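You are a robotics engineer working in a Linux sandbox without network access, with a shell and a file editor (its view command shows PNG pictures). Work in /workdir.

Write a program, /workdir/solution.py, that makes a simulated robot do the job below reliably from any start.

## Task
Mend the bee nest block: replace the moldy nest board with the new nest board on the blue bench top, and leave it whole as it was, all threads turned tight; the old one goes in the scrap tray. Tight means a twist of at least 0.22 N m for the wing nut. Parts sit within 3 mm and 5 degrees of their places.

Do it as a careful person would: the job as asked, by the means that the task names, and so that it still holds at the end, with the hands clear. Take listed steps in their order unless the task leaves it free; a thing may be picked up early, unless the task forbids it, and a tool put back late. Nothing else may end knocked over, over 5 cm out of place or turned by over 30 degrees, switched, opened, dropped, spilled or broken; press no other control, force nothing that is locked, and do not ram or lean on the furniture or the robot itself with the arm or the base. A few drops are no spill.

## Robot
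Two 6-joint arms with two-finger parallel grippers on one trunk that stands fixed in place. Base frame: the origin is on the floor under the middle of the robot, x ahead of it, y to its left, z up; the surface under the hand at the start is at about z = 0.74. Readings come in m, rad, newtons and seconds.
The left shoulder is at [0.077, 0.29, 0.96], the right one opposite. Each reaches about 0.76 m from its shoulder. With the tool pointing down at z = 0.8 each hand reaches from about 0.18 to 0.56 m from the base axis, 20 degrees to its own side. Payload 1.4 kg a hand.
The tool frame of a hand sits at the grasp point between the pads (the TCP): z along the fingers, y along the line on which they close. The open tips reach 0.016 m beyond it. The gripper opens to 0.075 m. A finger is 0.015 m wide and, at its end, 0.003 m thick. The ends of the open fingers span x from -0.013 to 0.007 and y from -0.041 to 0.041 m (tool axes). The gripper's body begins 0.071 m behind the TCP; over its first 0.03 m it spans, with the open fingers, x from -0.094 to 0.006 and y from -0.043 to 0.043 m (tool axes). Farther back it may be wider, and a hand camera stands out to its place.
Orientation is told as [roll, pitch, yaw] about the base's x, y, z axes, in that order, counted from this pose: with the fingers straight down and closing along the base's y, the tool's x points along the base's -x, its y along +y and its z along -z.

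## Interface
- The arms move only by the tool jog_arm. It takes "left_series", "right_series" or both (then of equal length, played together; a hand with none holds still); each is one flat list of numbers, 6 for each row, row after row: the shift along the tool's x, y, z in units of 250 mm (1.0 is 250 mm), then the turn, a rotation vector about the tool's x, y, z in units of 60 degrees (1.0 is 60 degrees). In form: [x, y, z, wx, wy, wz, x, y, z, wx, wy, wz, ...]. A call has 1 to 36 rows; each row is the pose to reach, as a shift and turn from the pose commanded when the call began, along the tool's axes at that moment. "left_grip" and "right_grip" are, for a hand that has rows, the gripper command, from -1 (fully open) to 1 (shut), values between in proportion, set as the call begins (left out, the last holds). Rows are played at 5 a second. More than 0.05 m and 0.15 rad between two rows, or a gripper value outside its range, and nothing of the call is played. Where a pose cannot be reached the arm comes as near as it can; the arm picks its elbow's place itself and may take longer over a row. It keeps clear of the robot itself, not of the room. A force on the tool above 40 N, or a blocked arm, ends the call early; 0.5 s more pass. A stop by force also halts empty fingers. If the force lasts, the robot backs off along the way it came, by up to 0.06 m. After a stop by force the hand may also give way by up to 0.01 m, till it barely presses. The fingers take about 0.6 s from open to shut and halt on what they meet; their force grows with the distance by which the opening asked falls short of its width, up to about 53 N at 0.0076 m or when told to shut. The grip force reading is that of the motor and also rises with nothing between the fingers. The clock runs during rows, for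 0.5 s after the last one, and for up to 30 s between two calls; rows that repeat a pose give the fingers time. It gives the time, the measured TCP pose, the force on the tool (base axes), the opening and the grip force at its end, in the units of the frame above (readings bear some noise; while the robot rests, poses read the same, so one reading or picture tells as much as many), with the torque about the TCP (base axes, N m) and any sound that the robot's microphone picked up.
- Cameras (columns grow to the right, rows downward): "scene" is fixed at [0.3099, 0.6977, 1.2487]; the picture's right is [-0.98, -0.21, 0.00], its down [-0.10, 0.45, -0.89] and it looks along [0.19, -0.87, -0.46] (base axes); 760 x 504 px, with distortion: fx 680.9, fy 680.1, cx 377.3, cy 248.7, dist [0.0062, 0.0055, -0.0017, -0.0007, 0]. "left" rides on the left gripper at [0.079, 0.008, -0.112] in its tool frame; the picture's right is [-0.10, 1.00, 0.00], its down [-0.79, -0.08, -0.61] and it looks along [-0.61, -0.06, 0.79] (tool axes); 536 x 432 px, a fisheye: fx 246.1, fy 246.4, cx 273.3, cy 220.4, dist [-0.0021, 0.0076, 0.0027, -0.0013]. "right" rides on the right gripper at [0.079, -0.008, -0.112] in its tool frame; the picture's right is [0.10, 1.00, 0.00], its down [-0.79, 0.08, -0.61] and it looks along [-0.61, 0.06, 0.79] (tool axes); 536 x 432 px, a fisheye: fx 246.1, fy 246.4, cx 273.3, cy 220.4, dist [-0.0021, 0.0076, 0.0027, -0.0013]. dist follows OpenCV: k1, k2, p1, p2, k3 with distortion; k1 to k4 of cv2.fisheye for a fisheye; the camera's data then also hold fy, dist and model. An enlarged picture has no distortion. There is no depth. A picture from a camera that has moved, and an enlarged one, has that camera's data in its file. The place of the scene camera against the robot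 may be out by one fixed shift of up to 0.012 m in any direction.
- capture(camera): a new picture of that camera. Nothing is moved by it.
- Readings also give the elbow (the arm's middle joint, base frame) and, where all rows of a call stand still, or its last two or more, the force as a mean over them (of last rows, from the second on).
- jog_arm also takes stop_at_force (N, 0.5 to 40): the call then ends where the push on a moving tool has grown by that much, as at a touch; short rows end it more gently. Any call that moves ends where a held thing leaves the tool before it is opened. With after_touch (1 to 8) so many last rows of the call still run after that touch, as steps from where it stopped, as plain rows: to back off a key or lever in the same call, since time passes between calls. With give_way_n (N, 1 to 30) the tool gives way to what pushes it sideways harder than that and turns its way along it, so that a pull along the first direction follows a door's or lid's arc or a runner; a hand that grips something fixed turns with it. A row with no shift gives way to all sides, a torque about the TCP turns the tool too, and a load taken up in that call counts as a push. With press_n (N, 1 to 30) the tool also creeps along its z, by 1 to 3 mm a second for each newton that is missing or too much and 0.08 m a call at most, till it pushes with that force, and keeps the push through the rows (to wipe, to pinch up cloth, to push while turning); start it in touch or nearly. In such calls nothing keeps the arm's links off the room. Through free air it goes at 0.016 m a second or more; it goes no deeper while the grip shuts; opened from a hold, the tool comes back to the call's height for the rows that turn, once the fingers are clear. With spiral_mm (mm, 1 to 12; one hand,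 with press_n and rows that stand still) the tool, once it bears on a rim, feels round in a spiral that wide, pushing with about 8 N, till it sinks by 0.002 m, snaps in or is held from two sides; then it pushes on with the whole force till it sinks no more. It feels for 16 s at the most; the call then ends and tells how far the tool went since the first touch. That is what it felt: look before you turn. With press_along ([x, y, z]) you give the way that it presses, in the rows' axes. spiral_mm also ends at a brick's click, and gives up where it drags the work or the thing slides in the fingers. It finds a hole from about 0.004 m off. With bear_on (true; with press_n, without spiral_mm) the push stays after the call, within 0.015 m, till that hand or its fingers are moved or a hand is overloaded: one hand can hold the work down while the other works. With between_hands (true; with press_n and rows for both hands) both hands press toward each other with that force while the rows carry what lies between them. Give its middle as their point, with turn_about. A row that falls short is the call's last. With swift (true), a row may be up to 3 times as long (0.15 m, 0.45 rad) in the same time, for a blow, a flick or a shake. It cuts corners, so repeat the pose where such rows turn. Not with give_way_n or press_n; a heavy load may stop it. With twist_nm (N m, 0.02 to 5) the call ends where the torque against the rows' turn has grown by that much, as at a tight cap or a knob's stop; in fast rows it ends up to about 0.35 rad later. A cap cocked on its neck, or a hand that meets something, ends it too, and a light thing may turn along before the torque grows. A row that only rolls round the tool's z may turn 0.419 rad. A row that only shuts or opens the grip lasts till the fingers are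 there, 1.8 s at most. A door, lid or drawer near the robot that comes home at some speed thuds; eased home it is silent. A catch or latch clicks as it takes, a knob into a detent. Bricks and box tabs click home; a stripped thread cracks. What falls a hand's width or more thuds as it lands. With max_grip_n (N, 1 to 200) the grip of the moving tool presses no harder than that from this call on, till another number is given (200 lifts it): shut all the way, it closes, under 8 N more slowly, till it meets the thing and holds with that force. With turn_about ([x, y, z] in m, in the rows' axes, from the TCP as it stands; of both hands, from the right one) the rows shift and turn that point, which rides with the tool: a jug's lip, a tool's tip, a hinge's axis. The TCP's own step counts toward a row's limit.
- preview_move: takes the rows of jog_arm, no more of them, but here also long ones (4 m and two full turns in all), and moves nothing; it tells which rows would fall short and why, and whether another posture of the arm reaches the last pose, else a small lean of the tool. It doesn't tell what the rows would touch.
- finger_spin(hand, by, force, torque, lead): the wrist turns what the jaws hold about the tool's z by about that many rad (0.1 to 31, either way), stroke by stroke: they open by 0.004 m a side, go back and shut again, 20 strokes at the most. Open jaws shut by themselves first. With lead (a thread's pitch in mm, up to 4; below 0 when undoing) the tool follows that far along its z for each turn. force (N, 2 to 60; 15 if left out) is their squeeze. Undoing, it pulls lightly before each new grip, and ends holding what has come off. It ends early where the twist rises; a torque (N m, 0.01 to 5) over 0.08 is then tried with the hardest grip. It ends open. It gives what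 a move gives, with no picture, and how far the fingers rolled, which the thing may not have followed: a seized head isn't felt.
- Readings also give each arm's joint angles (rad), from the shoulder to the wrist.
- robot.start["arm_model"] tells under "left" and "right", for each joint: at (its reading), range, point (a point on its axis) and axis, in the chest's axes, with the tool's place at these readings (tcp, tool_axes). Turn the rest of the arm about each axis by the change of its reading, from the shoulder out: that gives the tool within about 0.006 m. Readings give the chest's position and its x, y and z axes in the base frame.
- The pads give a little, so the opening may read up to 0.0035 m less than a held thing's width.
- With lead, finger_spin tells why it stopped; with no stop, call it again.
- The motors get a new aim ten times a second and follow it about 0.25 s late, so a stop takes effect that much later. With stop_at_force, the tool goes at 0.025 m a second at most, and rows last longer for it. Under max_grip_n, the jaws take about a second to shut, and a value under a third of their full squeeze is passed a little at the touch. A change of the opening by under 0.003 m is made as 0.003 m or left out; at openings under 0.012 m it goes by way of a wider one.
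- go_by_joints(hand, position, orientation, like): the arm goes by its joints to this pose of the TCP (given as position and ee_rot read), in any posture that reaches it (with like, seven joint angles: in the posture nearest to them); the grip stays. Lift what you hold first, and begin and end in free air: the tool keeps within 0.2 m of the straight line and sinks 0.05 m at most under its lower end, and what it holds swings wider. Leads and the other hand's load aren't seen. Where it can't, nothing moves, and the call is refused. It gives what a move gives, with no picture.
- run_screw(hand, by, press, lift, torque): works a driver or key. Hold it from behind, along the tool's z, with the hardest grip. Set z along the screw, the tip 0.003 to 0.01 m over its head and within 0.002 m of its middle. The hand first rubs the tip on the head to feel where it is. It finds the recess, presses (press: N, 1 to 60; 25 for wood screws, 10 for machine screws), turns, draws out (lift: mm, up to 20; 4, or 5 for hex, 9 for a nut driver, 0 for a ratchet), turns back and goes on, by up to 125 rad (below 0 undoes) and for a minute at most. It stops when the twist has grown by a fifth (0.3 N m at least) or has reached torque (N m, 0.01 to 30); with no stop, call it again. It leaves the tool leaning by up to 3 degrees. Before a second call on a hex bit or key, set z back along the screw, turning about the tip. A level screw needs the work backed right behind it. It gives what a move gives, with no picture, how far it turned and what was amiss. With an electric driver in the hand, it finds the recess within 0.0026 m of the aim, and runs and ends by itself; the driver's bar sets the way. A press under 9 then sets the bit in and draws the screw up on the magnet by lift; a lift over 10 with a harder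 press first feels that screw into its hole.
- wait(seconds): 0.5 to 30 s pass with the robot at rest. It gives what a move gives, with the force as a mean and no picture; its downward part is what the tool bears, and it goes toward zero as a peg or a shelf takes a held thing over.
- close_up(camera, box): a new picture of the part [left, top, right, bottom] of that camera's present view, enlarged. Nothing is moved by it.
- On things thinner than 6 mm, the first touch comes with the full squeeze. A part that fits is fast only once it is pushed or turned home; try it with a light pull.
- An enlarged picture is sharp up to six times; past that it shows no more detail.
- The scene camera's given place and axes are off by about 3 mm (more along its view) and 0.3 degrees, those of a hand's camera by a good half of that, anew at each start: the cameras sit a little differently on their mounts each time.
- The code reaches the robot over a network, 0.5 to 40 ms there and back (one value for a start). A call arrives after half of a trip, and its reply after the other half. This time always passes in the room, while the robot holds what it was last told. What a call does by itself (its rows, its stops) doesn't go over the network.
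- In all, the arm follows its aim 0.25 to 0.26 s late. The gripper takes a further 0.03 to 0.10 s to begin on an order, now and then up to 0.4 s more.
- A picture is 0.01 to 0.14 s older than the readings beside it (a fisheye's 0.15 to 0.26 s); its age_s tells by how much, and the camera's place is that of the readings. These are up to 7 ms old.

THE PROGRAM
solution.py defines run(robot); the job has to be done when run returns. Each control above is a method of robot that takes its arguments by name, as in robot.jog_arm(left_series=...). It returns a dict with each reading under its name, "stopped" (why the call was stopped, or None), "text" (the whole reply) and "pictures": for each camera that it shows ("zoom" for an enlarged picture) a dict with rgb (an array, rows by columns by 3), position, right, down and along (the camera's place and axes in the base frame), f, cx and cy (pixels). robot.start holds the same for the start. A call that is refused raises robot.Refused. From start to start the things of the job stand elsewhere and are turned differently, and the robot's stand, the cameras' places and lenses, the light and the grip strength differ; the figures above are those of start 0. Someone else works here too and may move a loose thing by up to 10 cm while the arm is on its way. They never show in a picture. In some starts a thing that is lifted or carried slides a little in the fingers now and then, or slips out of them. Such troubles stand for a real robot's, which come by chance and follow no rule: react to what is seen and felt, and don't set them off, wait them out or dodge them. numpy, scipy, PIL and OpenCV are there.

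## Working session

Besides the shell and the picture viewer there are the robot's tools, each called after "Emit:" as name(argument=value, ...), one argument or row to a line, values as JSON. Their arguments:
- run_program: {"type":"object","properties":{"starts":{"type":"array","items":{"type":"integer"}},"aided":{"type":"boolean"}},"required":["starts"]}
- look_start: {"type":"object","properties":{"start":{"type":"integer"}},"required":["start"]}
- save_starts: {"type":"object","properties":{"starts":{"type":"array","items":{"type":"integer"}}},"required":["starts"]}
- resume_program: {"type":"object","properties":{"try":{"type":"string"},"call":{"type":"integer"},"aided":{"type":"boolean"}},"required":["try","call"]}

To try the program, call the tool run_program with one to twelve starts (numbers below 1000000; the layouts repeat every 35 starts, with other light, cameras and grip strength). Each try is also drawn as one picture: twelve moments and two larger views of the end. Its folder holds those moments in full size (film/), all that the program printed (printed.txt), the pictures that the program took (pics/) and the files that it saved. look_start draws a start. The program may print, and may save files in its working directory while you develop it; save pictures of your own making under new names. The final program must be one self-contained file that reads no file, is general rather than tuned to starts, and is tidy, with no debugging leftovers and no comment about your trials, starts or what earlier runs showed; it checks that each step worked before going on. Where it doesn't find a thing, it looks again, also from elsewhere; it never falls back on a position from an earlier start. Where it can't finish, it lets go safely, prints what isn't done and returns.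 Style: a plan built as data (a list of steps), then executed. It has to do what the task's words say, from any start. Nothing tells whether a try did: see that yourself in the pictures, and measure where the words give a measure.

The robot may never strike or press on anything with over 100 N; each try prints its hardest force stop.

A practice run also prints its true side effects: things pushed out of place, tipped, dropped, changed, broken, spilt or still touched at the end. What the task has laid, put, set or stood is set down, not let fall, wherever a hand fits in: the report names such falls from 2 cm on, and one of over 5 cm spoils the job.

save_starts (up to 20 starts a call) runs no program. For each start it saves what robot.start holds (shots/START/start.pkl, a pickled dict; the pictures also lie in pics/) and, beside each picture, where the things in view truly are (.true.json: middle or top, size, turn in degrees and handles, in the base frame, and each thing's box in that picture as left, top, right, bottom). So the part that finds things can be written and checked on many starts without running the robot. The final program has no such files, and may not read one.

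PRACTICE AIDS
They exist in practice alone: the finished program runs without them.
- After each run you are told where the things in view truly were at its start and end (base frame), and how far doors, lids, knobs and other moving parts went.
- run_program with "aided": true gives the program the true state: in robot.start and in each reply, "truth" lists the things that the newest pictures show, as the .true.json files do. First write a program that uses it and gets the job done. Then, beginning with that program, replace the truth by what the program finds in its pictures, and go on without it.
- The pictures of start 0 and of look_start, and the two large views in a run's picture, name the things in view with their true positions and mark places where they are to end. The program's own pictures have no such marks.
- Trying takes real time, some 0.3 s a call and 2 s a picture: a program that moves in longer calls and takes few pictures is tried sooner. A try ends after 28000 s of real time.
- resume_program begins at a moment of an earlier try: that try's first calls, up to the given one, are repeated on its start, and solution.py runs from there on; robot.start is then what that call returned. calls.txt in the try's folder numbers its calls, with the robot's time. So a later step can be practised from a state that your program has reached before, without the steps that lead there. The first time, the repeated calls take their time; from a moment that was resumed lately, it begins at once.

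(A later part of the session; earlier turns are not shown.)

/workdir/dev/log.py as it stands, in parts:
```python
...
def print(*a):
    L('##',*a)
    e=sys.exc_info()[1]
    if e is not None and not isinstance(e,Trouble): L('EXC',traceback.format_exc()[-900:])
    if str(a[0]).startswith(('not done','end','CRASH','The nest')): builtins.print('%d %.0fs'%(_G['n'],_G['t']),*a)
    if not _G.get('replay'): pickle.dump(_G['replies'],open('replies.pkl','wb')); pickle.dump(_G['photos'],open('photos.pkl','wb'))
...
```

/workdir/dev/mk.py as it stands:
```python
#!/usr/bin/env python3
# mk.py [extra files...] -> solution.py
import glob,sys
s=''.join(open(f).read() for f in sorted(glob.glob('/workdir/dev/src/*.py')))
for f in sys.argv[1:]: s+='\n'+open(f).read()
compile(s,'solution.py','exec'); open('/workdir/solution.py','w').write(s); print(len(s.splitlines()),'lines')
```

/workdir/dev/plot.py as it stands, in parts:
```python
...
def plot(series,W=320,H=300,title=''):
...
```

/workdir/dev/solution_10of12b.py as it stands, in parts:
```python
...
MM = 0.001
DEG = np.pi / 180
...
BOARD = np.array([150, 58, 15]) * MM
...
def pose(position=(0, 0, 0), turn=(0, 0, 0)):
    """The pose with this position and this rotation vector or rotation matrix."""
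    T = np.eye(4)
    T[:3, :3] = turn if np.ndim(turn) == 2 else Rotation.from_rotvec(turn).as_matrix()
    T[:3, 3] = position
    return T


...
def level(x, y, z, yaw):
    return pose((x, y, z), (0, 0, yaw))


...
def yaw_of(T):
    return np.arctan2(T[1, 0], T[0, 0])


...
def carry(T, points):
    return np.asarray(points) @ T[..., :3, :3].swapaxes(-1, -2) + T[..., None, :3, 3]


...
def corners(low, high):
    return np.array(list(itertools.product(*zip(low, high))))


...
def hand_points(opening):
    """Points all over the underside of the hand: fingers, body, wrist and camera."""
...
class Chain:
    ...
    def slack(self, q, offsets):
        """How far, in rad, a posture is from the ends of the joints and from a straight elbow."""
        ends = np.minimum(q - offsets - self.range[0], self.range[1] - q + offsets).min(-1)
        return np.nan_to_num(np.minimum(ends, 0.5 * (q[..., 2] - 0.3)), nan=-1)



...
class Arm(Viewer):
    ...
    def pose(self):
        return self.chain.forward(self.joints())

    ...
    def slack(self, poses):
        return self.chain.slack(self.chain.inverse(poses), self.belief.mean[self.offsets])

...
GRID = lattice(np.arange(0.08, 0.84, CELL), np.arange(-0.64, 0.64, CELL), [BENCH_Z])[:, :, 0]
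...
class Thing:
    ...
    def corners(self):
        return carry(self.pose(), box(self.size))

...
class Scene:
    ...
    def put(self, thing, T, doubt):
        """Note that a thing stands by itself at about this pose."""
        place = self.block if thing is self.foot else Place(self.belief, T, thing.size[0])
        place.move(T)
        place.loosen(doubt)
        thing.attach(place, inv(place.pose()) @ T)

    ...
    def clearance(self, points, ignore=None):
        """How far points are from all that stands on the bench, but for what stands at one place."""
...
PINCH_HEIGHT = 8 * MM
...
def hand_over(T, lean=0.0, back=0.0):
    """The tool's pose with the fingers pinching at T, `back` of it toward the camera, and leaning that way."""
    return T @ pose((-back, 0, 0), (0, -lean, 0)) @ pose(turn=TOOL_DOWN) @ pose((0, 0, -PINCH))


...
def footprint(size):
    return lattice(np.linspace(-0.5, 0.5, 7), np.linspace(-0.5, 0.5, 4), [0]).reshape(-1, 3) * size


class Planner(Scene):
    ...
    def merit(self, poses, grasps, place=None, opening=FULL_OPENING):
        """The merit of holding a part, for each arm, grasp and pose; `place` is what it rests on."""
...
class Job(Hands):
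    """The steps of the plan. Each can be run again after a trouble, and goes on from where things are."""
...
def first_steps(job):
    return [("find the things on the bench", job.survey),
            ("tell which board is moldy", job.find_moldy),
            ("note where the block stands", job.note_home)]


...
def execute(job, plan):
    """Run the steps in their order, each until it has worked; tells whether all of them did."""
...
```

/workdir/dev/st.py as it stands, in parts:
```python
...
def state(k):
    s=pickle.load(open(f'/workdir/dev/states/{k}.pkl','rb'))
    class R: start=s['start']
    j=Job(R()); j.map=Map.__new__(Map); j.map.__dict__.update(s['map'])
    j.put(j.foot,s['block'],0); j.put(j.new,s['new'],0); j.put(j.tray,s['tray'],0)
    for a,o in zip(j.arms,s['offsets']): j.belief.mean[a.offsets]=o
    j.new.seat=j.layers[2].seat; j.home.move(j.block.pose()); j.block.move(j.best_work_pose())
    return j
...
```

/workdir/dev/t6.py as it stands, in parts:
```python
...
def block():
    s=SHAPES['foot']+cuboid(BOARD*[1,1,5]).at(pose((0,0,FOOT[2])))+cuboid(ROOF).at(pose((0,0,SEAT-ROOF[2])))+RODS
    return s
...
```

```bash
cd /workdir/dev; cat dump.py; echo ------; cat x8.py; echo -----; cat xlib.py; cat ed.py; grep -l "not where it was" /workdir/runs/*/printed.txt /workdir/runs/*/log.txt | xargs grep -h "is not where it was" | sed 's/.*trying to//' | sort | uniq -c | sort -rn | head -30
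```

```text
import sys; from rep import *
import builtins
for name in sys.argv[1:]:
    try:
        r=Run(name)
        def hook(G):
            def stop(s,*a): raise Stop()
            G['Job'].find_moldy=stop
            G['builtins']=type('B',(),{'print':staticmethod(lambda *a,**k:None)})
        G=r.replay(10**6,hook=hook); j=G['_G']['job']
        if j.map is None: print(name,'no map'); continue
        st=dict(r.R[0][2]); 
        pickle.dump(dict(start=st,map=dict(j.map.__dict__),block=j.block.pose(),new=j.new.pose(),tray=j.tray.pose(),offsets=[j.belief.mean[a.offsets] for a in j.arms]),open(f'states/{int(name.split("start")[1])%35}.pkl','wb'))
        print(name,'ok',flush=True)
    except Exception as e: print(name,'failed',repr(e))
------
# ---- practice only: let a nut fall by the block from its carrying height and see the program fetch it
def _nuts(): return [(np.round(np.array(t['centre']) * 1e3), t['yaw'], t['tilt']) for t in _G['truth'] if 'wing nut' in t['name'] and 'centre' in t]
def _drop(job, nut, rng, k):
    w = Wrench(job, nut); job.fetch_nut(w); arm = nut.base
    B = job.block.pose(); side = np.sign((inv(B) @ [0, 0, 0, 1])[1])
    for _ in range(50):
        far = [-1, 1, -1, -1][k % 4] * side
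        if k % 4 == 1: p = (rng.uniform(-.07, .07), far * rng.uniform(.037, .043))
        elif k % 4 == 0: p = (rng.uniform(-.11, .11), rng.uniform(-.07, .07))
        else: p = (rng.uniform(-.08, .08), far * rng.uniform(.06, .09))
        T = level(*carry(B, [[*p, 0]])[0, :2], BENCH_Z + rng.uniform(.11, .15), w.middle + rng.uniform(-1.5, 1.5))
        if k % 4 == 1: T = level(*T[:3, 3], yaw_of(B) + np.pi * rng.integers(2))
        T = T @ pose(turn=rng.normal(0, .08, 3)) @ inv(nut.offset)
        if arm.slack(raised(T, .03)) > .02 and arm.slack(T) > .02 and job.clearance(carry(T, hand_points(.03))).min() > .004: break
    else: raise Trouble('no drop')
    job.travel(arm, raised(T, .03)); arm.line(T); arm.grip(.03); arm.line(raised(arm.pose(), 30 * MM)); job.lose(nut)
    L('DROPPED', _fmt(nut.pose()), 'in block', np.array(p) * 1e3, 'side', side)
def _fetch(job, nut):
    if nut.missing: raise Trouble('missing')
    print('found', _fmt(inv(job.block.pose()) @ nut.pose()), nut.kind, _true(nut))
    w = Wrench(job, nut); job.fetch_nut(w); job.lay_down(nut, w.ways_to_hold())
_wrap(Hands,'shift_block',lambda s,r,x,g:print('shift',_fmt(x),'goal',_fmt(g),'got',_fmt(s.block.pose()),_true(s.foot)),lambda s,g:s.block.pose())
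def _run(robot):
    job = Job(robot); rng = np.random.default_rng(int(robot.start['left_position'][0] * 1e6))
    if not execute(job, first_steps(job)): return
    nut = job.nuts[0]
    if execute(job, repair_steps(job)[:2 + rng.integers(2)]):
        first = rng.integers(4)
        for k in range(first, first + 3):
            if not execute(job, [('drop', _drop, job, nut, rng, k)]): break
            if not execute(job, [('fetch', _fetch, job, nut)]): break
            print('fetched', _true(nut))
    execute(job, last_steps(job))
-----
import numpy as np, cv2, pickle
from scipy.spatial.transform import Rotation as Rot
np.set_printoptions(precision=4,suppress=True,linewidth=200)
R0=np.diag([-1.,1,-1])
def rv(v): return Rot.from_rotvec(v).as_matrix()
def lg(R): return Rot.from_matrix(R).as_rotvec()
def tool(yaw,lean=0): return rv([0,0,np.radians(yaw)])@rv([0,-np.radians(lean),0])@R0
class X:
    def __init__(s,robot):
        s.r=robot; s.s=dict(robot.start); s.log=[]
    def up(s,r,tag=''):
        s.s.update({k:v for k,v in r.items()}); s.log.append((tag,r)); return r
    def pose(s,h):
        return np.array(s.s[h+'_position']), Rot.from_euler('xyz',s.s[h+'_ee_rot']).as_matrix()@R0
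    def show(s,h,tag=''):
        d=s.s; print(tag,'t',d['t'],'p',d[h+'_position'],'rot',np.degrees(d[h+'_ee_rot']).round(1),'F',d[h+'_force'],'T',d[h+'_wrist_torque'],'w',d[h+'_width'],d[h+'_gripper_force'],'q',d[h+'_joint angles'],'stop',d['stopped'])
    def rel(s,h,dp,dr=(0,0,0),step=0.03,astep=0.12,hold=0,**kw):
        p,R=s.pose(h); a=R.T@np.array(dp,float); b=R.T@np.array(dr,float)
        n=int(min(36-hold,max(1,np.ceil(np.linalg.norm(a)/step),np.ceil(np.linalg.norm(b)/astep))))
        rows=[np.r_[a*k/n/0.25,b*k/n/np.radians(60)] for k in list(range(1,n+1))+[n]*hold]
        if 'grip' in kw: kw[h+'_grip']=kw.pop('grip')
        return s.up(s.r.jog_arm(**{h+'_series':[float(x) for x in np.concatenate(rows)]},**kw))
    def go(s,h,p,R,n=1,**kw):
        for i in range(n):
            p0,R1=s.pose(h); r=s.rel(h,np.array(p)-p0,lg(R@R1.T),**kw); s.show(h,'go')
        return r
    def cap(s,c): return s.up(s.r.capture(camera=c),'cap')
    def zoom(s,c,box): return s.up(s.r.close_up(camera=c,box=[int(b) for b in box]),'zoom')
    def truth(s,name): return [t for t in s.s['truth'] if t['name']==name and 'centre' in t]
    def zscene(s,p,w=60):
        c=s.r.start['pictures']['scene'] if 'scene' in s.r.start.get('pictures',{}) else s.cap('scene')['pictures']['scene']
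        d=np.array(p)-c['position']; u=c['cx']+c['f']*d@c['right']/(d@c['along']); v=c['cy']+c['f']*d@c['down']/(d@c['along'])
        return s.zoom('scene',[u-w,v-w*.66,u+w,v+w*.66])
    def save(s): pickle.dump(s.log,open('log.pkl','wb'))
def gv(w): return 1-2*w/0.075
def roll(x,h,ang,dz=0,lead=0,step=0.3,**kw):
    n=int(np.ceil(abs(ang)/step)); rows=[np.zeros(6)]*lead+[np.array([0,0,-dz*k/n/0.25,0,0,-ang*k/n/np.radians(60)]) for k in range(1,n+1)]
    if 'grip' in kw: kw[h+'_grip']=kw.pop('grip')
    return x.up(x.r.jog_arm(**{h+'_series':[float(v) for v in np.concatenate(rows)]},**kw))
def tr(x):
    n=x.truth('wing nut'); f=x.truth('nest block foot')
    print('   TRUE',[(t['centre'],t['yaw'],t['tilt']) for t in n+f])
def orbit(phi,rho=0.0105):
    u=np.array([np.cos(phi),np.sin(phi)])
    return rho*u+np.array([0.0065,0.0035])*np.tanh(3*u)-[0.0005,0]
def rep(f,old,new,count=1):
    p='/workdir/dev/src/'+f if '/' not in f else f
    s=open(p).read(); assert s.count(old)==count,(f,s.count(old),old); open(p,'w').write(s.replace(old,new))
    106  pick up again: wing nut 1 is not where it was
     58  fetch: wing nut 1 is not where it was
     14  drop: wing nut 1 is not where it was
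     13  put the new nest board on the block: the block is not where it was
     10  put the new nest board on the block: the new nest board is not where it was
      9  screw wing nut 2 on: wing nut 2 is not where it was
      8  put the moldy board in the scrap tray: the block is not where it was
      4  put the roof on the block: the roof is not where it was
      2  take off wing nut 1: the block is not where it was
      2  put the moldy board in the scrap tray: the scrap tray is not where it was
      1  screw wing nut 1 on: wing nut 1 is not where it was
      1  put the moldy board in the scrap tray: the moldy board is not where it was
      1  lay nest board 5 aside: nest board 5 is not where it was
      1  lay nest board 4 aside: nest board 4 is not where it was
```

```bash
cd /workdir/runs; for f in $(grep -l "\(new nest board\|roof\|scrap tray\|wing nut [12]\) is not where it was" */log.txt | grep -v "^03[0-4]\|^02[6-9]"); do echo "== $f"; grep -n -m1 -B3 -A22 "\(new nest board\|roof\|scrap tray\|wing nut [12]\) is not where it was" $f | grep "travel\|spot? .* True\|##" | cut -c1-150 | head -5; done 2>/dev/null | head -120; grep -l "is not where it was" */printed.txt | tr '\n' ' '
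```

```text
== 015_start0/log.txt
425- 321  525.8   travel l (548.7 184.5 802.0 | -179.5 t171.9) err [ 0.1  0.8  2.1  1.3 -1.7 -1. ]
428: 323  525.8 ## trying to put the new nest board on the block: the new nest board is not where it was
430- 325  531.9   travel l (298.2 170.5 1004.3 | -180.0 t162.9) err [ 1.7  0.5  2.8 -2.3 -2.4 -0.2]
436- 330  535.5   travel l (267.5 337.3 1002.4 | -160.0 t162.6) err [ 0.8 -1.5  0.9  0.1 -8.2 -0.3]
440- 336  541.6   travel r (297.2 -169.9 998.5 | 180.0 t163.2) err [ 0.7  0.1 -3.  -0.8  3.3 -0.6]
== 015_start4/log.txt
468- 354  598.3   travel l (475.6 637.3 859.6 | -87.5 t156.6) err [  7.5  10.1  27.8  49.1 -57.7  12.8]
471: 356  598.3 ## trying to put the moldy board in the scrap tray: the scrap tray is not where it was
473- 359  607.7   travel r (296.3 -171.1 1000.3 | -179.9 t163.3) err [-0.2 -1.1 -1.2 -1.7  5.1  1.3]
479- 365  611.5   travel r (267.3 -338.1 1002.8 | 160.0 t162.6) err [ 0.6  0.7  1.3  4.9 -9.6  1.7]
485- 371  628.1   travel l (238.9 -214.4 779.1 | 80.7 t161.2) err [ -4.5   7.6 -18.7  33.3  25.6   2.5]
== 017_start26/log.txt
610- 463  760.3   travel r (353.5 -273.6 798.3 | -99.9 t163.5) err [ 0.4 -0.5 -1.2  8.2 -1.7 -1.8]
613: 465  760.3 ## trying to put the roof on the block: the roof is not where it was
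617- 470  766.2  spot? the block right True (465.3 42.2 740.0 | 60.3 t0.0) TRUE d[ 4.7  0.8 -0.5] yaw -0 tilt 0
621- 472  766.2  spot? the roof right True (354.9 -288.7 740.0 | 80.0 t0.0) TRUE d[4.1 1.7 0. ] yaw -0 tilt 0
623- 473  770.4   travel r (346.4 -320.3 798.1 | -100.0 t164.1) err [-2.7  1.1 -1.4 -1.6  2.5  0.3]
== 017_start7/log.txt
428- 317  557.8   travel l (404.8 190.2 801.2 | -130.7 t171.9) err [ 1.3 -1.5  1.3 -2.3 -5.3 -2.3]
431: 319  557.8 ## trying to put the new nest board on the block: the new nest board is not where it was
435- 324  563.4  spot? the block left True (403.1 -8.5 740.0 | 62.8 t0.0) TRUE d[-0.1 -4.5 -0.5] yaw -1 tilt 0
439- 326  563.4  spot? the new nest board left True (355.8 204.7 740.0 | 50.4 t0.0) TRUE d[ 3.2 -2.7 -0.5] yaw -1 tilt 0
441- 327  567.5   travel l (344.8 192.1 799.0 | -129.7 t172.0) err [-0.4  0.2 -0.9 -1.7 -0.9 -1.8]
== 018_start0/log.txt
378- 246  370.9   travel l (364.4 316.5 799.4 | 74.6 t171.2) err [ 0.8  1.2 -0.5  2.9 -2.8  6.2]
381: 248  370.9 ## trying to drop: wing nut 1 is not where it was
385- 253  376.4  spot? the block left True (453.9 30.5 740.0 | 59.3 t0.0) TRUE d[ 2.1  5.5 -0.5] yaw 1 tilt 0
395- 262  385.6   travel l (296.2 170.4 1001.4 | -179.9 t163.0) err [-0.3  0.4 -0.1  0.1 -0.8  2.1]
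398- 264  385.6  spot? the block left True (453.1 30.2 740.0 | 59.3 t0.0) TRUE d[ 2.9  5.8 -0.5] yaw 1 tilt 0
== 018_start4/log.txt
365- 243  358.9   travel l (292.6 126.5 799.8 | 124.6 t170.9) err [ 0.2  0.1 -0.1 -1.6 -1.   2.3]
368: 245  358.9 ## trying to drop: wing nut 1 is not where it was
372- 250  364.6  spot? the block left True (395.9 -68.9 740.0 | 57.6 t0.0) TRUE d[13.1 -1.1 -0.5] yaw -1 tilt 0
382- 259  374.3   travel l (296.7 169.9 1002.2 | 180.0 t163.0) err [ 0.3 -0.1  0.7 -3.   0.6 -1.4]
385- 261  374.3  spot? the block left True (396.7 -68.9 740.0 | 57.5 t0.0) TRUE d[12.3 -1.1 -0.5] yaw -1 tilt 0
== 019_start0/log.txt
269- 202  407.6   travel r (331.9 144.2 797.6 | 0.7 t140.1) err [-0.2 -0.5  0.4  0.3  1.4  2.3]
272: 204  407.6 ## trying to pick up again: wing nut 1 is not where it was
276- 209  413.4  spot? the block right True (455.0 32.7 740.0 | 59.1 t0.0) TRUE d[ 2.   3.3 -0.5] yaw 1 tilt 0
286- 217  413.4  spot? wing nut 1 right True (341.1 144.6 740.0 | 0.7 t0.0) TRUE d[-3.1  2.4 -0.5] yaw 0 tilt 117
289- 218  444.9   travel r (331.8 144.6 797.4 | -0.0 t139.9) err [ 0.4  0.1  0.2  6.5 -1.  -6.8]
== 019_start7/log.txt
214- 153  261.9   travel l (467.1 124.4 798.2 | 53.8 t145.9) err [ 0.4  1.4  0.2 -1.4  0.2  3.2]
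217: 155  261.9 ## trying to pick up again: wing nut 1 is not where it was
221- 160  266.9  spot? the block left True (399.6 -8.5 740.0 | 61.8 t0.0) TRUE d[ 3.4 -3.5 -0.5] yaw -1 tilt 0
231- 168  266.9  spot? wing nut 1 left True (464.7 122.4 740.0 | 53.2 t0.0) TRUE d[ 2.3 -7.4 -0.5] yaw -0 tilt 117
234- 169  285.2   travel l (465.4 124.9 798.7 | 53.0 t145.9) err [-0.9  0.3  0.8 -2.2 -0.6 -2.4]
== 021_start38/log.txt
254- 191  301.7   travel l (238.9 138.6 800.0 | 146.8 t165.0) err [-1.1  0.4  0.4 -2.3  0.8 -3.4]
257: 193  301.7 ## trying to pick up again: wing nut 1 is not where it was
261- 198  307.3  spot? the block left True (440.5 133.8 740.0 | 65.2 t0.0) TRUE d[ 5.5  4.2 -0.5] yaw 1 tilt 0
271- 207  317.4   travel l (295.8 170.2 1000.0 | 179.9 t163.3) err [-0.7  0.2 -1.4  4.4  5.6 -0.6]
274- 209  317.4  spot? the block left True (442.0 134.6 740.0 | 65.1 t0.0) TRUE d[ 4.   3.4 -0.5] yaw 1 tilt 0
== 021_start42/log.txt
229: 165  270.6 ## trying to pick up again: wing nut 1 is not where it was
233- 170  276.0  spot? the block left True (402.2 -9.1 740.0 | 61.3 t0.0) TRUE d[ 1.8 -2.9 -0.5] yaw -0 tilt 0
243- 179  287.0   travel l (296.5 171.7 1004.4 | -179.9 t162.9) err [ 0.   1.7  3.  -3.2 -1.7  0.9]
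246- 181  287.0  spot? the block left True (402.7 -8.5 740.0 | 61.3 t0.0) TRUE d[ 1.3 -3.5 -0.5] yaw -0 tilt 0
== 021_start46/log.txt
245: 178  282.1 ## trying to pick up again: wing nut 1 is not where it was
249- 183  286.7  spot? the block left True (406.8 37.0 740.0 | 62.2 t0.0) TRUE d[-4.8  1.  -0.5] yaw -0 tilt 0
259- 192  297.0   travel l (296.3 169.8 1003.1 | -179.8 t162.7) err [-0.2 -0.2  1.7 -2.  -5.1  2.5]
262- 194  297.0  spot? the block left True (407.8 37.0 740.0 | 62.3 t0.0) TRUE d[-5.8  1.  -0.5] yaw -0 tilt 0
== 021_start52/log.txt
256: 189  297.9 ## trying to pick up again: wing nut 1 is not where it was
260- 194  303.4  spot? the block left True (438.0 92.7 740.0 | 67.2 t0.0) TRUE d[ 5.  -3.7 -0.5] yaw -0 tilt 0
268- 200  303.4  spot? wing nut 1 left True (391.5 196.7 740.0 | 93.6 t0.0) TRUE d[ 7.5 -7.7 -0.5] yaw -1 tilt 117
270- 201  313.6   travel l (384.8 200.7 797.3 | 153.6 t144.1) err [-0.4  0.9 -0.4 -0.1  3.   0.2]
== 021_start54/log.txt
343: 249  398.0 ## trying to pick up again: wing nut 1 is not where it was
347- 254  403.6  spot? the block left True (416.7 -10.8 740.0 | 60.4 t0.0) TRUE d[-10.7  -3.2  -0.5] yaw -0 tilt 0
351- 256  403.6  spot? wing nut 1 left True (534.9 243.4 740.0 | -143.4 t0.0) TRUE d[-6.9 -1.4 -0.5] yaw -1 tilt 117
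354- 257  413.7   travel l (538.0 247.4 798.8 | -143.3 t171.2) err [-0.3  1.6 -1.  -1.3  3.1  1.8]
== 022_start38/log.txt
228: 165  281.4 ## trying to pick up again: wing nut 1 is not where it was
232- 170  286.6  spot? the block left True (443.8 135.6 740.0 | 64.0 t0.0) TRUE d[ 3.2  3.4 -0.5] yaw 1 tilt 0
242- 179  296.2   travel l (296.1 171.0 1001.6 | -179.8 t163.1) err [-0.4  1.   0.2 -1.1  1.8  3.4]
245- 181  296.2  spot? the block left True (444.7 136.2 740.0 | 64.1 t0.0) TRUE d[ 2.3  2.8 -0.5] yaw 1 tilt 0
== 022_start46/log.txt
226: 163  271.5 ## trying to pick up again: wing nut 1 is not where it was
230- 168  276.8  spot? the block left True (406.5 36.7 740.0 | 62.8 t0.0) TRUE d[-5.5  2.3 -0.5] yaw 0 tilt 0
240- 177  286.8   travel l (296.2 169.9 1001.6 | -179.9 t162.7) err [-0.2 -0.1  0.1  1.8 -6.   2.8]
243- 179  286.8  spot? the block left True (407.0 37.2 740.0 | 62.9 t0.0) TRUE d[-6.   1.8 -0.5] yaw 0 tilt 0
== 022_start52/log.txt
233: 171  284.9 ## trying to pick up again: wing nut 1 is not where it was
237- 176  290.2  spot? the block left True (443.6 92.8 740.0 | 64.3 t0.0) TRUE d[ 5.4 -3.8 -0.5] yaw -0 tilt 0
247- 185  300.3   travel l (295.3 170.9 1000.9 | -180.0 t162.7) err [-1.2  0.9 -0.5 -2.7 -4.8 -0.4]
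250- 187  300.3  spot? the block left True (444.3 93.4 740.0 | 64.3 t0.0) TRUE d[ 4.7 -4.4 -0.5] yaw -0 tilt 0
== 022_start58/log.txt
257- 188  319.6   travel l (381.9 226.4 799.1 | -118.8 t165.1) err [ 0.7  0.1 -0.5  3.   0.2  1.1]
260: 190  319.6 ## trying to pick up again: wing nut 1 is not where it was
264- 195  325.1  spot? the block left True (465.5 79.9 740.0 | 59.1 t0.0) TRUE d[-8.5  6.1 -0.5] yaw 1 tilt 0
274- 203  325.1  spot? wing nut 1 left True (386.7 223.9 740.0 | -50.4 t0.0) TRUE d[-19.7   3.1  -0.5] yaw -69 tilt 90
276- 204  335.9   travel l (380.1 229.1 799.1 | 129.4 t158.1) err [-0.9 -1.8 -0.  -0.2  3.1 -3.7]
== 023_start67/log.txt
725- 548  925.7   travel l (301.7 -61.6 800.5 | 99.9 t169.6) err [ 0.1 -2.3  0.7 -6.4 -6.9 -7.3]
728: 550  925.7 ## trying to screw wing nut 2 on: wing nut 2 is not where it was
732- 555  931.4  spot? the block left True (406.7 84.3 740.0 | 61.6 t0.0) TRUE d[-3.7  3.7 -0.5] yaw 0 tilt 0
742- 564  942.6   travel l (297.4 170.5 1002.8 | 179.9 t162.8) err [ 1.   0.5  1.3 -1.5 -3.1 -2.4]
745- 566  942.6  spot? the block left True (408.0 84.4 740.0 | 61.5 t0.0) TRUE d[-5.   3.6 -0.5] yaw 1 tilt 0
== 023_start87/log.txt
432- 321  567.6   travel l (478.4 275.5 802.5 | 166.8 t171.6) err [ 1.2 -0.3  2.6  1.4 -8.3  0.1]
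435: 323  567.6 ## trying to put the new nest board on the block: the new nest board is not where it was
439- 328  573.6  spot? the block left True (434.4 94.5 740.0 | 62.8 t0.0) TRUE d[ 5.6 -5.5 -0.5] yaw -1 tilt 0
444- 331  573.6  spot? the new nest board left True (531.8 320.2 740.0 | 170.3 t0.0) TRUE d[ 8.2 -6.2 -0.5] yaw -0 tilt 0
446- 332  579.9   travel l (516.2 322.0 801.9 | 170.1 t171.8) err [ 0.8 -1.   2.  -0.8 -3.7 -3.5]
015_start0/printed.txt 015_start1/printed.txt 015_start4/printed.txt 017_start0/printed.txt 017_start26/printed.txt 017_start7/printed.txt 018_start0/printed.txt 018_start4/printed.txt 019_start0/printed.txt 019_start7/printed.txt 021_start38/printed.txt 021_start42/printed.txt 021_start46/printed.txt 021_start52/printed.txt 021_start54/printed.txt 022_start38/printed.txt 022_start46/printed.txt 022_start52/printed.txt 022_start58/printed.txt 023_start67/printed.txt 023_start87/printed.txt 024_start107/printed.txt 024_start116/printed.txt 025_start122/printed.txt 025_start123/printed.txt 026_start132/printed.txt 026_start137/printed.txt 026_start138/printed.txt 027_start106/printed.txt 027_start109/printed.txt 027_start110/printed.txt 027_start112/printed.txt 027_start130/printed.txt 027_start138/printed.txt 028_start148/printed.txt 031_start187/printed.txt 031_start189/printed.txt 031_start190/printed.txt 032_start187/printed.txt 033_start15/printed.txt 033_start22/printed.txt 035_start200/printed.txt 035_start202/printed.txt 035_start204/printed.txt 035_start205/printed.txt 035_start207/printed.txt 
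```

```bash
cd /workdir/dev; cat > x9.py <<'E'
# ---- practice only: survey and dump
import pickle
def run(robot):
    j = Job(robot)
    if execute(j, first_steps(j)[:1]):
        pickle.dump(dict(start=dict(robot.start),map=dict(j.map.__dict__),block=j.block.pose(),new=j.new.pose(),tray=j.tray.pose(),offsets=[j.belief.mean[a.offsets] for a in j.arms]),open('state.pkl','wb'))
E
python3 mk.py x9.py
```

```text
2127 lines
```

Emit:
run_program(
  starts=[0,2,6,11,13,14,26,202,205],
  aided=true,
)

```text
start 0: the program ran to its end; ended at 21 s after 20 calls; force stops 0; side effects: none; picture: runs/036_start0/film.png
truly, at the start (base frame, m): nest board middle [0.455, 0.035, 0.769], turned -30.0 degrees; nest board middle [0.455, 0.035, 0.784], turned -30.0 degrees; nest board middle [0.565, 0.191, 0.747], turned -88.0 degrees; nest board middle [0.455, 0.035, 0.814], turned -30.0 degrees; nest board middle [0.455, 0.035, 0.829], turned -30.0 degrees; roof board middle [0.455, 0.035, 0.845], turned -30.0 degrees; wing nut middle [0.426, -0.015, 0.862], turned -30.0 degrees; wing nut middle [0.484, 0.085, 0.862], turned -30.0 degrees; moldy nest board middle [0.455, 0.035, 0.799], turned -30.0 degrees; scrap tray top [0.561, -0.2, 0.744], turned -118.0 degrees; nest block foot middle [0.455, 0.035, 0.804], turned -30.0 degrees; escape cone middle [0.32, -0.4, 0.766], turned -90.0 degrees; scrap tray middle [0.561, -0.2, 0.751], turned -118.0 degrees; escape cone middle [0.32, -0.47, 0.766], turned -90.0 degrees
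truly, at the end (base frame, m): nest board middle [0.455, 0.035, 0.769], turned -30.0 degrees; nest board middle [0.455, 0.035, 0.784], turned -30.0 degrees; nest board middle [0.565, 0.191, 0.747], turned -88.0 degrees; nest board middle [0.455, 0.035, 0.814], turned -30.0 degrees; nest board middle [0.455, 0.035, 0.829], turned -30.0 degrees; roof board middle [0.455, 0.035, 0.845], turned -30.0 degrees; wing nut middle [0.426, -0.015, 0.862], turned -30.0 degrees; wing nut middle [0.484, 0.085, 0.862], turned -30.0 degrees; moldy nest board middle [0.455, 0.035, 0.799], turned -30.0 degrees; scrap tray top [0.561, -0.2, 0.744], turned -118.0 degrees; escape cone middle [0.32, -0.4, 0.766], turned -90.0 degrees; escape cone middle [0.32, -0.47, 0.766], turned -90.0 degrees; short batten middle [0.507, -0.427, 0.749], turned 0.0 degrees; short batten middle [0.507, -0.48, 0.749], turned 0.0 degrees; mini hive roof middle [0.37, 0.65, 0.755], turned -90.0 degrees; scrap tray middle [0.561, -0.2, 0.751], turned -118.0 degrees
done: find the things on the bench

start 2: the program ran to its end; ended at 23 s after 21 calls; force stops 0; side effects: none; picture: runs/036_start2/film.png
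truly, at the start (base frame, m): nest board middle [0.405, 0.085, 0.769], turned -30.0 degrees; nest board middle [0.405, 0.085, 0.784], turned -30.0 degrees; nest board middle [0.393, 0.307, 0.747], turned 68.0 degrees; nest board middle [0.405, 0.085, 0.814], turned -30.0 degrees; nest board middle [0.405, 0.085, 0.829], turned -30.0 degrees; roof board middle [0.405, 0.085, 0.845], turned -30.0 degrees; wing nut middle [0.376, 0.035, 0.862], turned -30.0 degrees; wing nut middle [0.434, 0.135, 0.862], turned -30.0 degrees; moldy nest board middle [0.405, 0.085, 0.799], turned -30.0 degrees; scrap tray top [0.46, -0.147, 0.744], turned -108.0 degrees; nest block foot middle [0.405, 0.085, 0.804], turned -30.0 degrees; scrap tray middle [0.46, -0.147, 0.751], turned -108.0 degrees; escape cone middle [0.27, -0.35, 0.766], turned -90.0 degrees; escape cone middle [0.27, -0.42, 0.766], turned -90.0 degrees; short batten middle [0.457, -0.377, 0.749], turned 0.0 degrees
truly, at the end (base frame, m): nest board middle [0.405, 0.085, 0.769], turned -30.0 degrees; nest board middle [0.405, 0.085, 0.784], turned -30.0 degrees; nest board middle [0.393, 0.307, 0.747], turned 68.0 degrees; nest board middle [0.405, 0.085, 0.814], turned -30.0 degrees; nest board middle [0.405, 0.085, 0.829], turned -30.0 degrees; roof board middle [0.405, 0.085, 0.845], turned -30.0 degrees; wing nut middle [0.376, 0.035, 0.862], turned -30.0 degrees; wing nut middle [0.434, 0.135, 0.862], turned -30.0 degrees; moldy nest board middle [0.405, 0.085, 0.799], turned -30.0 degrees; scrap tray top [0.46, -0.147, 0.744], turned -108.0 degrees; escape cone middle [0.27, -0.35, 0.766], turned -90.0 degrees; escape cone middle [0.27, -0.42, 0.766], turned -90.0 degrees; short batten middle [0.457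, -0.377, 0.749], turned 0.0 degrees; short batten middle [0.457, -0.43, 0.749], turned 0.0 degrees; scrap tray middle [0.46, -0.147, 0.751], turned -108.0 degrees; frame feeder middle [0.5, 0.582, 0.795], turned -90.0 degrees
done: find the things on the bench

start 6: the program ran to its end; ended at 22 s after 20 calls; force stops 0; side effects: none; picture: runs/036_start6/film.png
truly, at the start (base frame, m): nest board middle [0.405, -0.065, 0.769], turned -30.0 degrees; nest board middle [0.405, -0.065, 0.784], turned -30.0 degrees; nest board middle [0.458, 0.15, 0.747], turned 21.0 degrees; nest board middle [0.405, -0.065, 0.814], turned -30.0 degrees; nest board middle [0.405, -0.065, 0.829], turned -30.0 degrees; roof board middle [0.405, -0.065, 0.845], turned -30.0 degrees; wing nut middle [0.376, -0.115, 0.862], turned -30.0 degrees; wing nut middle [0.434, -0.015, 0.862], turned -30.0 degrees; moldy nest board middle [0.405, -0.065, 0.799], turned -30.0 degrees; scrap tray top [0.401, -0.327, 0.744], turned -92.0 degrees; scrap tray middle [0.401, -0.327, 0.751], turned -92.0 degrees; nest block foot middle [0.405, -0.065, 0.804], turned -30.0 degrees; escape cone middle [0.27, -0.5, 0.766], turned -90.0 degrees; short batten middle [0.457, -0.527, 0.749], turned 0.0 degrees; escape cone middle [0.27, -0.57, 0.766], turned -90.0 degrees; short batten middle [0.457, -0.58, 0.749], turned 0.0 degrees
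truly, at the end (base frame, m): nest board middle [0.405, -0.065, 0.769], turned -30.0 degrees; nest board middle [0.405, -0.065, 0.784], turned -30.0 degrees; nest board middle [0.458, 0.15, 0.747], turned 21.0 degrees; nest board middle [0.405, -0.065, 0.814], turned -30.0 degrees; nest board middle [0.405, -0.065, 0.829], turned -30.0 degrees; roof board middle [0.405, -0.065, 0.845], turned -30.0 degrees; wing nut middle [0.376, -0.115, 0.862], turned -30.0 degrees; wing nut middle [0.434, -0.015, 0.862], turned -30.0 degrees; moldy nest board middle [0.405, -0.065, 0.799], turned -30.0 degrees; scrap tray top [0.401, -0.327, 0.744], turned -92.0 degrees; escape cone middle [0.27, -0.5, 0.766], turned -90.0 degrees; scrap tray middle [0.401, -0.327, 0.751], turned -92.0 degrees; mini hive roof middle [0.32, 0.55, 0.755], turned -90.0 degrees; escape cone middle [0.27, -0.57, 0.766], turned -90.0 degrees; mini frame middle [0.5, 0.477, 0.795], turned -90.0 degrees; frame feeder middle [0.5, 0.432, 0.795], turned -90.0 degrees
done: find the things on the bench

start 11: the program ran to its end; ended at 22 s after 20 calls; force stops 0; side effects: none; picture: runs/036_start11/film.png
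truly, at the start (base frame, m): nest board middle [0.405, 0.035, 0.769], turned -30.0 degrees; nest board middle [0.405, 0.035, 0.784], turned -30.0 degrees; nest board middle [0.317, 0.278, 0.747], turned -7.0 degrees; nest board middle [0.405, 0.035, 0.814], turned -30.0 degrees; nest board middle [0.405, 0.035, 0.829], turned -30.0 degrees; roof board middle [0.405, 0.035, 0.845], turned -30.0 degrees; wing nut middle [0.376, -0.015, 0.862], turned -30.0 degrees; wing nut middle [0.434, 0.085, 0.862], turned -30.0 degrees; moldy nest board middle [0.405, 0.035, 0.799], turned -30.0 degrees; scrap tray top [0.351, -0.242, 0.744], turned -79.0 degrees; scrap tray middle [0.351, -0.242, 0.751], turned -79.0 degrees; nest block foot middle [0.405, 0.035, 0.804], turned -30.0 degrees; escape cone middle [0.27, -0.4, 0.766], turned -90.0 degrees; escape cone middle [0.27, -0.47, 0.766], turned -90.0 degrees; short batten middle [0.457, -0.427, 0.749], turned 0.0 degrees
truly, at the end (base frame, m): nest board middle [0.405, 0.035, 0.769], turned -30.0 degrees; nest board middle [0.405, 0.035, 0.784], turned -30.0 degrees; nest board middle [0.317, 0.278, 0.747], turned -7.0 degrees; nest board middle [0.405, 0.035, 0.814], turned -30.0 degrees; nest board middle [0.405, 0.035, 0.829], turned -30.0 degrees; roof board middle [0.405, 0.035, 0.845], turned -30.0 degrees; wing nut middle [0.376, -0.015, 0.862], turned -30.0 degrees; wing nut middle [0.434, 0.085, 0.862], turned -30.0 degrees; moldy nest board middle [0.405, 0.035, 0.799], turned -30.0 degrees; scrap tray top [0.351, -0.242, 0.744], turned -79.0 degrees; escape cone middle [0.27, -0.4, 0.766], turned -90.0 degrees; escape cone middle [0.27, -0.47, 0.766], turned -90.0 degrees; scrap tray middle [0.351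, -0.242, 0.751], turned -79.0 degrees; short batten middle [0.457, -0.427, 0.749], turned 0.0 degrees; short batten middle [0.457, -0.48, 0.749], turned 0.0 degrees; mini hive roof middle [0.32, 0.65, 0.755], turned -90.0 degrees
done: find the things on the bench

start 13: the program ran to its end; ended at 22 s after 20 calls; force stops 0; side effects: none; picture: runs/036_start13/film.png
truly, at the start (base frame, m): nest board middle [0.405, 0.085, 0.769], turned -30.0 degrees; nest board middle [0.405, 0.085, 0.784], turned -30.0 degrees; nest board middle [0.441, 0.246, 0.747], turned -96.0 degrees; nest board middle [0.405, 0.085, 0.814], turned -30.0 degrees; nest board middle [0.405, 0.085, 0.829], turned -30.0 degrees; roof board middle [0.405, 0.085, 0.845], turned -30.0 degrees; wing nut middle [0.376, 0.035, 0.862], turned -30.0 degrees; wing nut middle [0.434, 0.135, 0.862], turned -30.0 degrees; moldy nest board middle [0.405, 0.085, 0.799], turned -30.0 degrees; scrap tray top [0.366, -0.144, 0.744], turned -73.0 degrees; scrap tray middle [0.366, -0.144, 0.751], turned -73.0 degrees; nest block foot middle [0.405, 0.085, 0.804], turned -30.0 degrees; escape cone middle [0.27, -0.35, 0.766], turned -90.0 degrees; escape cone middle [0.27, -0.42, 0.766], turned -90.0 degrees; short batten middle [0.457, -0.377, 0.749], turned 0.0 degrees
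truly, at the end (base frame, m): nest board middle [0.405, 0.085, 0.769], turned -30.0 degrees; nest board middle [0.405, 0.085, 0.784], turned -30.0 degrees; nest board middle [0.441, 0.246, 0.747], turned -96.0 degrees; nest board middle [0.405, 0.085, 0.814], turned -30.0 degrees; nest board middle [0.405, 0.085, 0.829], turned -30.0 degrees; roof board middle [0.405, 0.085, 0.845], turned -30.0 degrees; wing nut middle [0.376, 0.035, 0.862], turned -30.0 degrees; wing nut middle [0.434, 0.135, 0.862], turned -30.0 degrees; moldy nest board middle [0.405, 0.085, 0.799], turned -30.0 degrees; scrap tray top [0.366, -0.144, 0.744], turned -73.0 degrees; escape cone middle [0.27, -0.35, 0.766], turned -90.0 degrees; escape cone middle [0.27, -0.42, 0.766], turned -90.0 degrees; short batten middle [0.457, -0.377, 0.749], turned 0.0 degrees; short batten middle [0.457, -0.43, 0.749], turned 0.0 degrees; scrap tray middle [0.366, -0.144, 0.751], turned -73.0 degrees; mini hive roof middle [0.32, 0.7, 0.755], turned -90.0 degrees
done: find the things on the bench

start 14: the program ran to its end; ended at 22 s after 20 calls; force stops 0; side effects: none; picture: runs/036_start14/film.png
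truly, at the start (base frame, m): nest board middle [0.505, 0.085, 0.769], turned -30.0 degrees; nest board middle [0.505, 0.085, 0.784], turned -30.0 degrees; nest board middle [0.451, 0.322, 0.747], turned 76.0 degrees; nest board middle [0.505, 0.085, 0.814], turned -30.0 degrees; nest board middle [0.505, 0.085, 0.829], turned -30.0 degrees; roof board middle [0.505, 0.085, 0.845], turned -30.0 degrees; wing nut middle [0.476, 0.035, 0.862], turned -30.0 degrees; wing nut middle [0.534, 0.135, 0.862], turned -30.0 degrees; moldy nest board middle [0.505, 0.085, 0.799], turned -30.0 degrees; scrap tray top [0.537, -0.199, 0.744], turned -92.0 degrees; nest block foot middle [0.505, 0.085, 0.804], turned -30.0 degrees; escape cone middle [0.37, -0.35, 0.766], turned -90.0 degrees; scrap tray middle [0.537, -0.199, 0.751], turned -92.0 degrees; escape cone middle [0.37, -0.42, 0.766], turned -90.0 degrees
truly, at the end (base frame, m): nest board middle [0.505, 0.085, 0.769], turned -30.0 degrees; nest board middle [0.505, 0.085, 0.784], turned -30.0 degrees; nest board middle [0.451, 0.322, 0.747], turned 76.0 degrees; nest board middle [0.505, 0.085, 0.814], turned -30.0 degrees; nest board middle [0.505, 0.085, 0.829], turned -30.0 degrees; roof board middle [0.505, 0.085, 0.845], turned -30.0 degrees; wing nut middle [0.476, 0.035, 0.862], turned -30.0 degrees; wing nut middle [0.534, 0.135, 0.862], turned -30.0 degrees; moldy nest board middle [0.505, 0.085, 0.799], turned -30.0 degrees; scrap tray top [0.537, -0.199, 0.744], turned -92.0 degrees; escape cone middle [0.37, -0.35, 0.766], turned -90.0 degrees; escape cone middle [0.37, -0.42, 0.766], turned -90.0 degrees; short batten middle [0.557, -0.377, 0.749], turned 0.0 degrees; short batten middle [0.557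, -0.43, 0.749], turned 0.0 degrees; scrap tray middle [0.537, -0.199, 0.751], turned -92.0 degrees; mini hive roof middle [0.42, 0.7, 0.755], turned -90.0 degrees
done: find the things on the bench

start 26: the program ran to its end; ended at 22 s after 21 calls; force stops 0; side effects: none; picture: runs/036_start26/film.png
truly, at the start (base frame, m): nest board middle [0.505, 0.035, 0.769], turned -30.0 degrees; nest board middle [0.505, 0.035, 0.784], turned -30.0 degrees; nest board middle [0.493, 0.258, 0.747], turned 59.0 degrees; nest board middle [0.505, 0.035, 0.814], turned -30.0 degrees; nest board middle [0.505, 0.035, 0.829], turned -30.0 degrees; roof board middle [0.505, 0.035, 0.845], turned -30.0 degrees; wing nut middle [0.476, -0.015, 0.862], turned -30.0 degrees; wing nut middle [0.534, 0.085, 0.862], turned -30.0 degrees; moldy nest board middle [0.505, 0.035, 0.799], turned -30.0 degrees; scrap tray top [0.563, -0.239, 0.744], turned -58.0 degrees; nest block foot middle [0.505, 0.035, 0.804], turned -30.0 degrees; escape cone middle [0.37, -0.4, 0.766], turned -90.0 degrees; scrap tray middle [0.563, -0.239, 0.751], turned -58.0 degrees; escape cone middle [0.37, -0.47, 0.766], turned -90.0 degrees
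truly, at the end (base frame, m): nest board middle [0.505, 0.035, 0.769], turned -30.0 degrees; nest board middle [0.505, 0.035, 0.784], turned -30.0 degrees; nest board middle [0.493, 0.258, 0.747], turned 59.0 degrees; nest board middle [0.505, 0.035, 0.814], turned -30.0 degrees; nest board middle [0.505, 0.035, 0.829], turned -30.0 degrees; roof board middle [0.505, 0.035, 0.845], turned -30.0 degrees; wing nut middle [0.476, -0.015, 0.862], turned -30.0 degrees; wing nut middle [0.534, 0.085, 0.862], turned -30.0 degrees; moldy nest board middle [0.505, 0.035, 0.799], turned -30.0 degrees; scrap tray top [0.563, -0.239, 0.744], turned -58.0 degrees; escape cone middle [0.37, -0.4, 0.766], turned -90.0 degrees; escape cone middle [0.37, -0.47, 0.766], turned -90.0 degrees; short batten middle [0.557, -0.427, 0.749], turned 0.0 degrees; scrap tray middle [0.563, -0.239, 0.751], turned -58.0 degrees; mini hive roof middle [0.42, 0.65, 0.755], turned -90.0 degrees; short batten middle [0.557, -0.48, 0.749], turned 0.0 degrees
done: find the things on the bench

start 202: the program ran to its end; ended at 22 s after 20 calls; force stops 0; side effects: none; picture: runs/036_start202/film.png
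truly, at the start (base frame, m): nest board middle [0.405, -0.065, 0.769], turned -30.0 degrees; nest board middle [0.405, -0.065, 0.784], turned -30.0 degrees; nest board middle [0.525, 0.129, 0.747], turned 83.0 degrees; nest board middle [0.405, -0.065, 0.814], turned -30.0 degrees; nest board middle [0.405, -0.065, 0.829], turned -30.0 degrees; roof board middle [0.405, -0.065, 0.845], turned -30.0 degrees; wing nut middle [0.376, -0.115, 0.862], turned -30.0 degrees; wing nut middle [0.434, -0.015, 0.862], turned -30.0 degrees; moldy nest board middle [0.405, -0.065, 0.799], turned -30.0 degrees; scrap tray top [0.493, -0.326, 0.744], turned -88.0 degrees; nest block foot middle [0.405, -0.065, 0.804], turned -30.0 degrees; scrap tray middle [0.493, -0.326, 0.751], turned -88.0 degrees; escape cone middle [0.27, -0.5, 0.766], turned -90.0 degrees
truly, at the end (base frame, m): nest board middle [0.405, -0.065, 0.769], turned -30.0 degrees; nest board middle [0.405, -0.065, 0.784], turned -30.0 degrees; nest board middle [0.525, 0.129, 0.747], turned 83.0 degrees; nest board middle [0.405, -0.065, 0.814], turned -30.0 degrees; nest board middle [0.405, -0.065, 0.829], turned -30.0 degrees; roof board middle [0.405, -0.065, 0.845], turned -30.0 degrees; wing nut middle [0.376, -0.115, 0.862], turned -30.0 degrees; wing nut middle [0.434, -0.015, 0.862], turned -30.0 degrees; moldy nest board middle [0.405, -0.065, 0.799], turned -30.0 degrees; scrap tray top [0.493, -0.326, 0.744], turned -88.0 degrees; escape cone middle [0.27, -0.5, 0.766], turned -90.0 degrees; mini hive roof middle [0.32, 0.55, 0.755], turned -90.0 degrees; escape cone middle [0.27, -0.57, 0.766], turned -90.0 degrees; scrap tray middle [0.493, -0.326, 0.751], turned -88.0 degrees; mini frame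 middle [0.5, 0.477, 0.795], turned -90.0 degrees; frame feeder middle [0.5, 0.432, 0.795], turned -90.0 degrees
done: find the things on the bench

start 205: the program ran to its end; ended at 22 s after 20 calls; force stops 0; side effects: none; picture: runs/036_start205/film.png
truly, at the start (base frame, m): nest board middle [0.405, -0.065, 0.769], turned -30.0 degrees; nest board middle [0.405, -0.065, 0.784], turned -30.0 degrees; nest board middle [0.559, 0.11, 0.747], turned -12.0 degrees; nest board middle [0.405, -0.065, 0.814], turned -30.0 degrees; nest board middle [0.405, -0.065, 0.829], turned -30.0 degrees; roof board middle [0.405, -0.065, 0.845], turned -30.0 degrees; wing nut middle [0.376, -0.115, 0.862], turned -30.0 degrees; wing nut middle [0.434, -0.015, 0.862], turned -30.0 degrees; moldy nest board middle [0.405, -0.065, 0.799], turned -30.0 degrees; scrap tray top [0.434, -0.299, 0.744], turned -58.0 degrees; nest block foot middle [0.405, -0.065, 0.804], turned -30.0 degrees; scrap tray middle [0.434, -0.299, 0.751], turned -58.0 degrees; escape cone middle [0.27, -0.5, 0.766], turned -90.0 degrees
truly, at the end (base frame, m): nest board middle [0.405, -0.065, 0.769], turned -30.0 degrees; nest board middle [0.405, -0.065, 0.784], turned -30.0 degrees; nest board middle [0.559, 0.11, 0.747], turned -12.0 degrees; nest board middle [0.405, -0.065, 0.814], turned -30.0 degrees; nest board middle [0.405, -0.065, 0.829], turned -30.0 degrees; roof board middle [0.405, -0.065, 0.845], turned -30.0 degrees; wing nut middle [0.376, -0.115, 0.862], turned -30.0 degrees; wing nut middle [0.434, -0.015, 0.862], turned -30.0 degrees; moldy nest board middle [0.405, -0.065, 0.799], turned -30.0 degrees; scrap tray top [0.434, -0.299, 0.744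], turned -58.0 degrees; escape cone middle [0.27, -0.5, 0.766], turned -90.0 degrees; mini hive roof middle [0.32, 0.55, 0.755], turned -90.0 degrees; scrap tray middle [0.434, -0.299, 0.751], turned -58.0 degrees; escape cone middle [0.27, -0.57, 0.766], turned -90.0 degrees; mini frame middle [0.5, 0.477, 0.795], turned -90.0 degrees; frame feeder middle [0.5, 0.432, 0.795], turned -90.0 degrees
done: find the things on the bench
```

```bash
cd /workdir/dev; python3 mk.py; for s in 0 2 6 11 13 14 26 202 205; do cp ../runs/036_start$s/state.pkl states/$((s%35)).pkl; done
cat > b2.py <<'E'
from st import *
j=state(30)
for n in j.nuts: n.missing=True; n.base=None
print(j.new.pose()[:2,3], yaw_of(j.new.pose())/DEG)
T=pose((.037,-.064,0))@j.new.pose(); j.put(j.new,T,0)
for lean in (-28,-15,0,8,16,24,32):
  for back in (0,30,50):
    g=np.array([hand_over(level(0,0,PINCH_HEIGHT,f),lean*DEG,back*MM) for f in (0,np.pi)])
    print(lean,back,j.merit(T[None],g,j.new.base)[...,0].ravel(),[ (a.slack(T@g)/.15) for a in j.arms], j.clearance(carry(T@g,hand_points(.075)),j.new.base).min(1)*1e3)
print(j.clearance(carry(T,footprint(BOARD)+[0,0,.008]),j.new.base).reshape(7,4)*1e3)
import matplotlib; matplotlib.use('Agg'); import matplotlib.pyplot as plt
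f,ax=plt.subplots(1,3,figsize=(18,9))
for a,k in zip(ax,(0,3,7)):
    a.imshow(j.map.gaps[...,k].T>0,extent=(.08,.84,-.64,.64),origin='lower'); a.contour(GRID[...,0],GRID[...,1],j.map.room,[.002],colors='r')
    for t in (j.new,j.foot,j.tray):
        c=t.corners()[[0,2,6,4,0]]; a.plot(c[:,0],c[:,1],'b')
plt.tight_layout(); plt.savefig('v.png',dpi=70)
E
python3 b2.py
```

```text
2120 lines
[0.56 0.11] 78.50888913773001
-28 0 [-1. -1. -1. -1.] [array([-6.67, -6.67]), array([-6.67, -6.67])] [ 5.19 19.23]
-28 30 [-1. -1. -1. -1.] [array([-6.67, -6.67]), array([-6.67, -6.67])] [ 2.5  17.25]
-28 50 [-1. -1. -1. -1.] [array([-6.67, -6.67]), array([-6.67, -6.67])] [ 7.24 13.87]
-15 0 [-1. -1. -1. -1.] [array([-6.67, -6.67]), array([-6.67, -6.67])] [ 7.63 19.3 ]
-15 30 [-1. -1. -1. -1.] [array([-6.67, -6.67]), array([-6.67, -6.67])] [ 4.95 14.08]
-15 50 [-1. -1. -1. -1.] [array([-6.67, -6.67]), array([-6.67, -6.67])] [ 8.93 10.1 ]
0 0 [-1. -1. -1. -1.] [array([-6.67, -6.67]), array([-6.67, -6.67])] [11.11 16.29]
0 30 [-1. -1. -1. -1.] [array([-6.67, -6.67]), array([-6.67, -6.67])] [ 8.12 10.31]
0 50 [-1. -1. -1. -1.] [array([-6.67, -6.67]), array([-6.67, -6.67])] [12.47  6.33]
8 0 [-1. -1. -1. -1.] [array([-6.67, -6.67]), array([-6.67, -6.67])] [ 9.48 14.31]
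8 30 [-1. -1. -1. -1.] [array([-6.67, -6.67]), array([-6.67, -6.67])] [10.39  8.33]
8 50 [-1. -1. -1. -1.] [array([-6.67, -6.67]), array([-6.67, -6.67])] [14.25  6.24]
16 0 [-1. -1. -1. -1.] [array([-6.67, -6.67]), array([-6.67, -6.67])] [13.41 13.  ]
16 30 [-1. -1. -1. -1.] [array([-6.67, -6.67]), array([-6.67, -6.67])] [13.87  6.43]
16 50 [-1. -1. -1. -1.] [array([-6.67, -6.67]), array([-6.67, -6.67])] [16.67  9.64]
24 0 [-1. -1. -1. -1.] [array([-6.67, -6.67]), array([-6.67, -6.67])] [16.03 10.61]
24 30 [-1. -1. -1. -1.] [array([-6.67, -6.67]), array([-6.67, -6.67])] [15.33  4.65]
24 50 [-1. -1. -1. -1.] [array([-6.67, -6.67]), array([-6.67, -6.67])] [19.35  8.65]
32 0 [-1. -1. -1. -1.] [array([-6.67, -6.67]), array([-6.67, -6.67])] [15.86  8.96]
32 30 [-1. -1. -1. -1.] [array([-6.67, -6.67]), array([-6.67, -6.67])] [18.14  5.63]
32 50 [-1. -1. -1. -1.] [array([-6.67, -6.67]), array([-6.67, -6.67])] [18.17  6.43]
[[ 62.83  81.81  76.89  57.57]
 [ 57.85  76.8   80.1   61.79]
 [ 52.97  72.14  90.39  74.64]
 [ 51.89  70.83  89.78  92.6 ]
 [ 46.92  65.85  84.8  103.75]
 [ 41.93  60.87  79.82  98.77]
 [ 37.27  56.56  75.87  95.19]]Traceback (most recent call last):
  File "/workdir/dev/b2.py", line 11, in <module>
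    import matplotlib; matplotlib.use('Agg'); import matplotlib.pyplot as plt
    ^^^^^^^^^^^^^^^^^
ModuleNotFoundError: No module named 'matplotlib'
```

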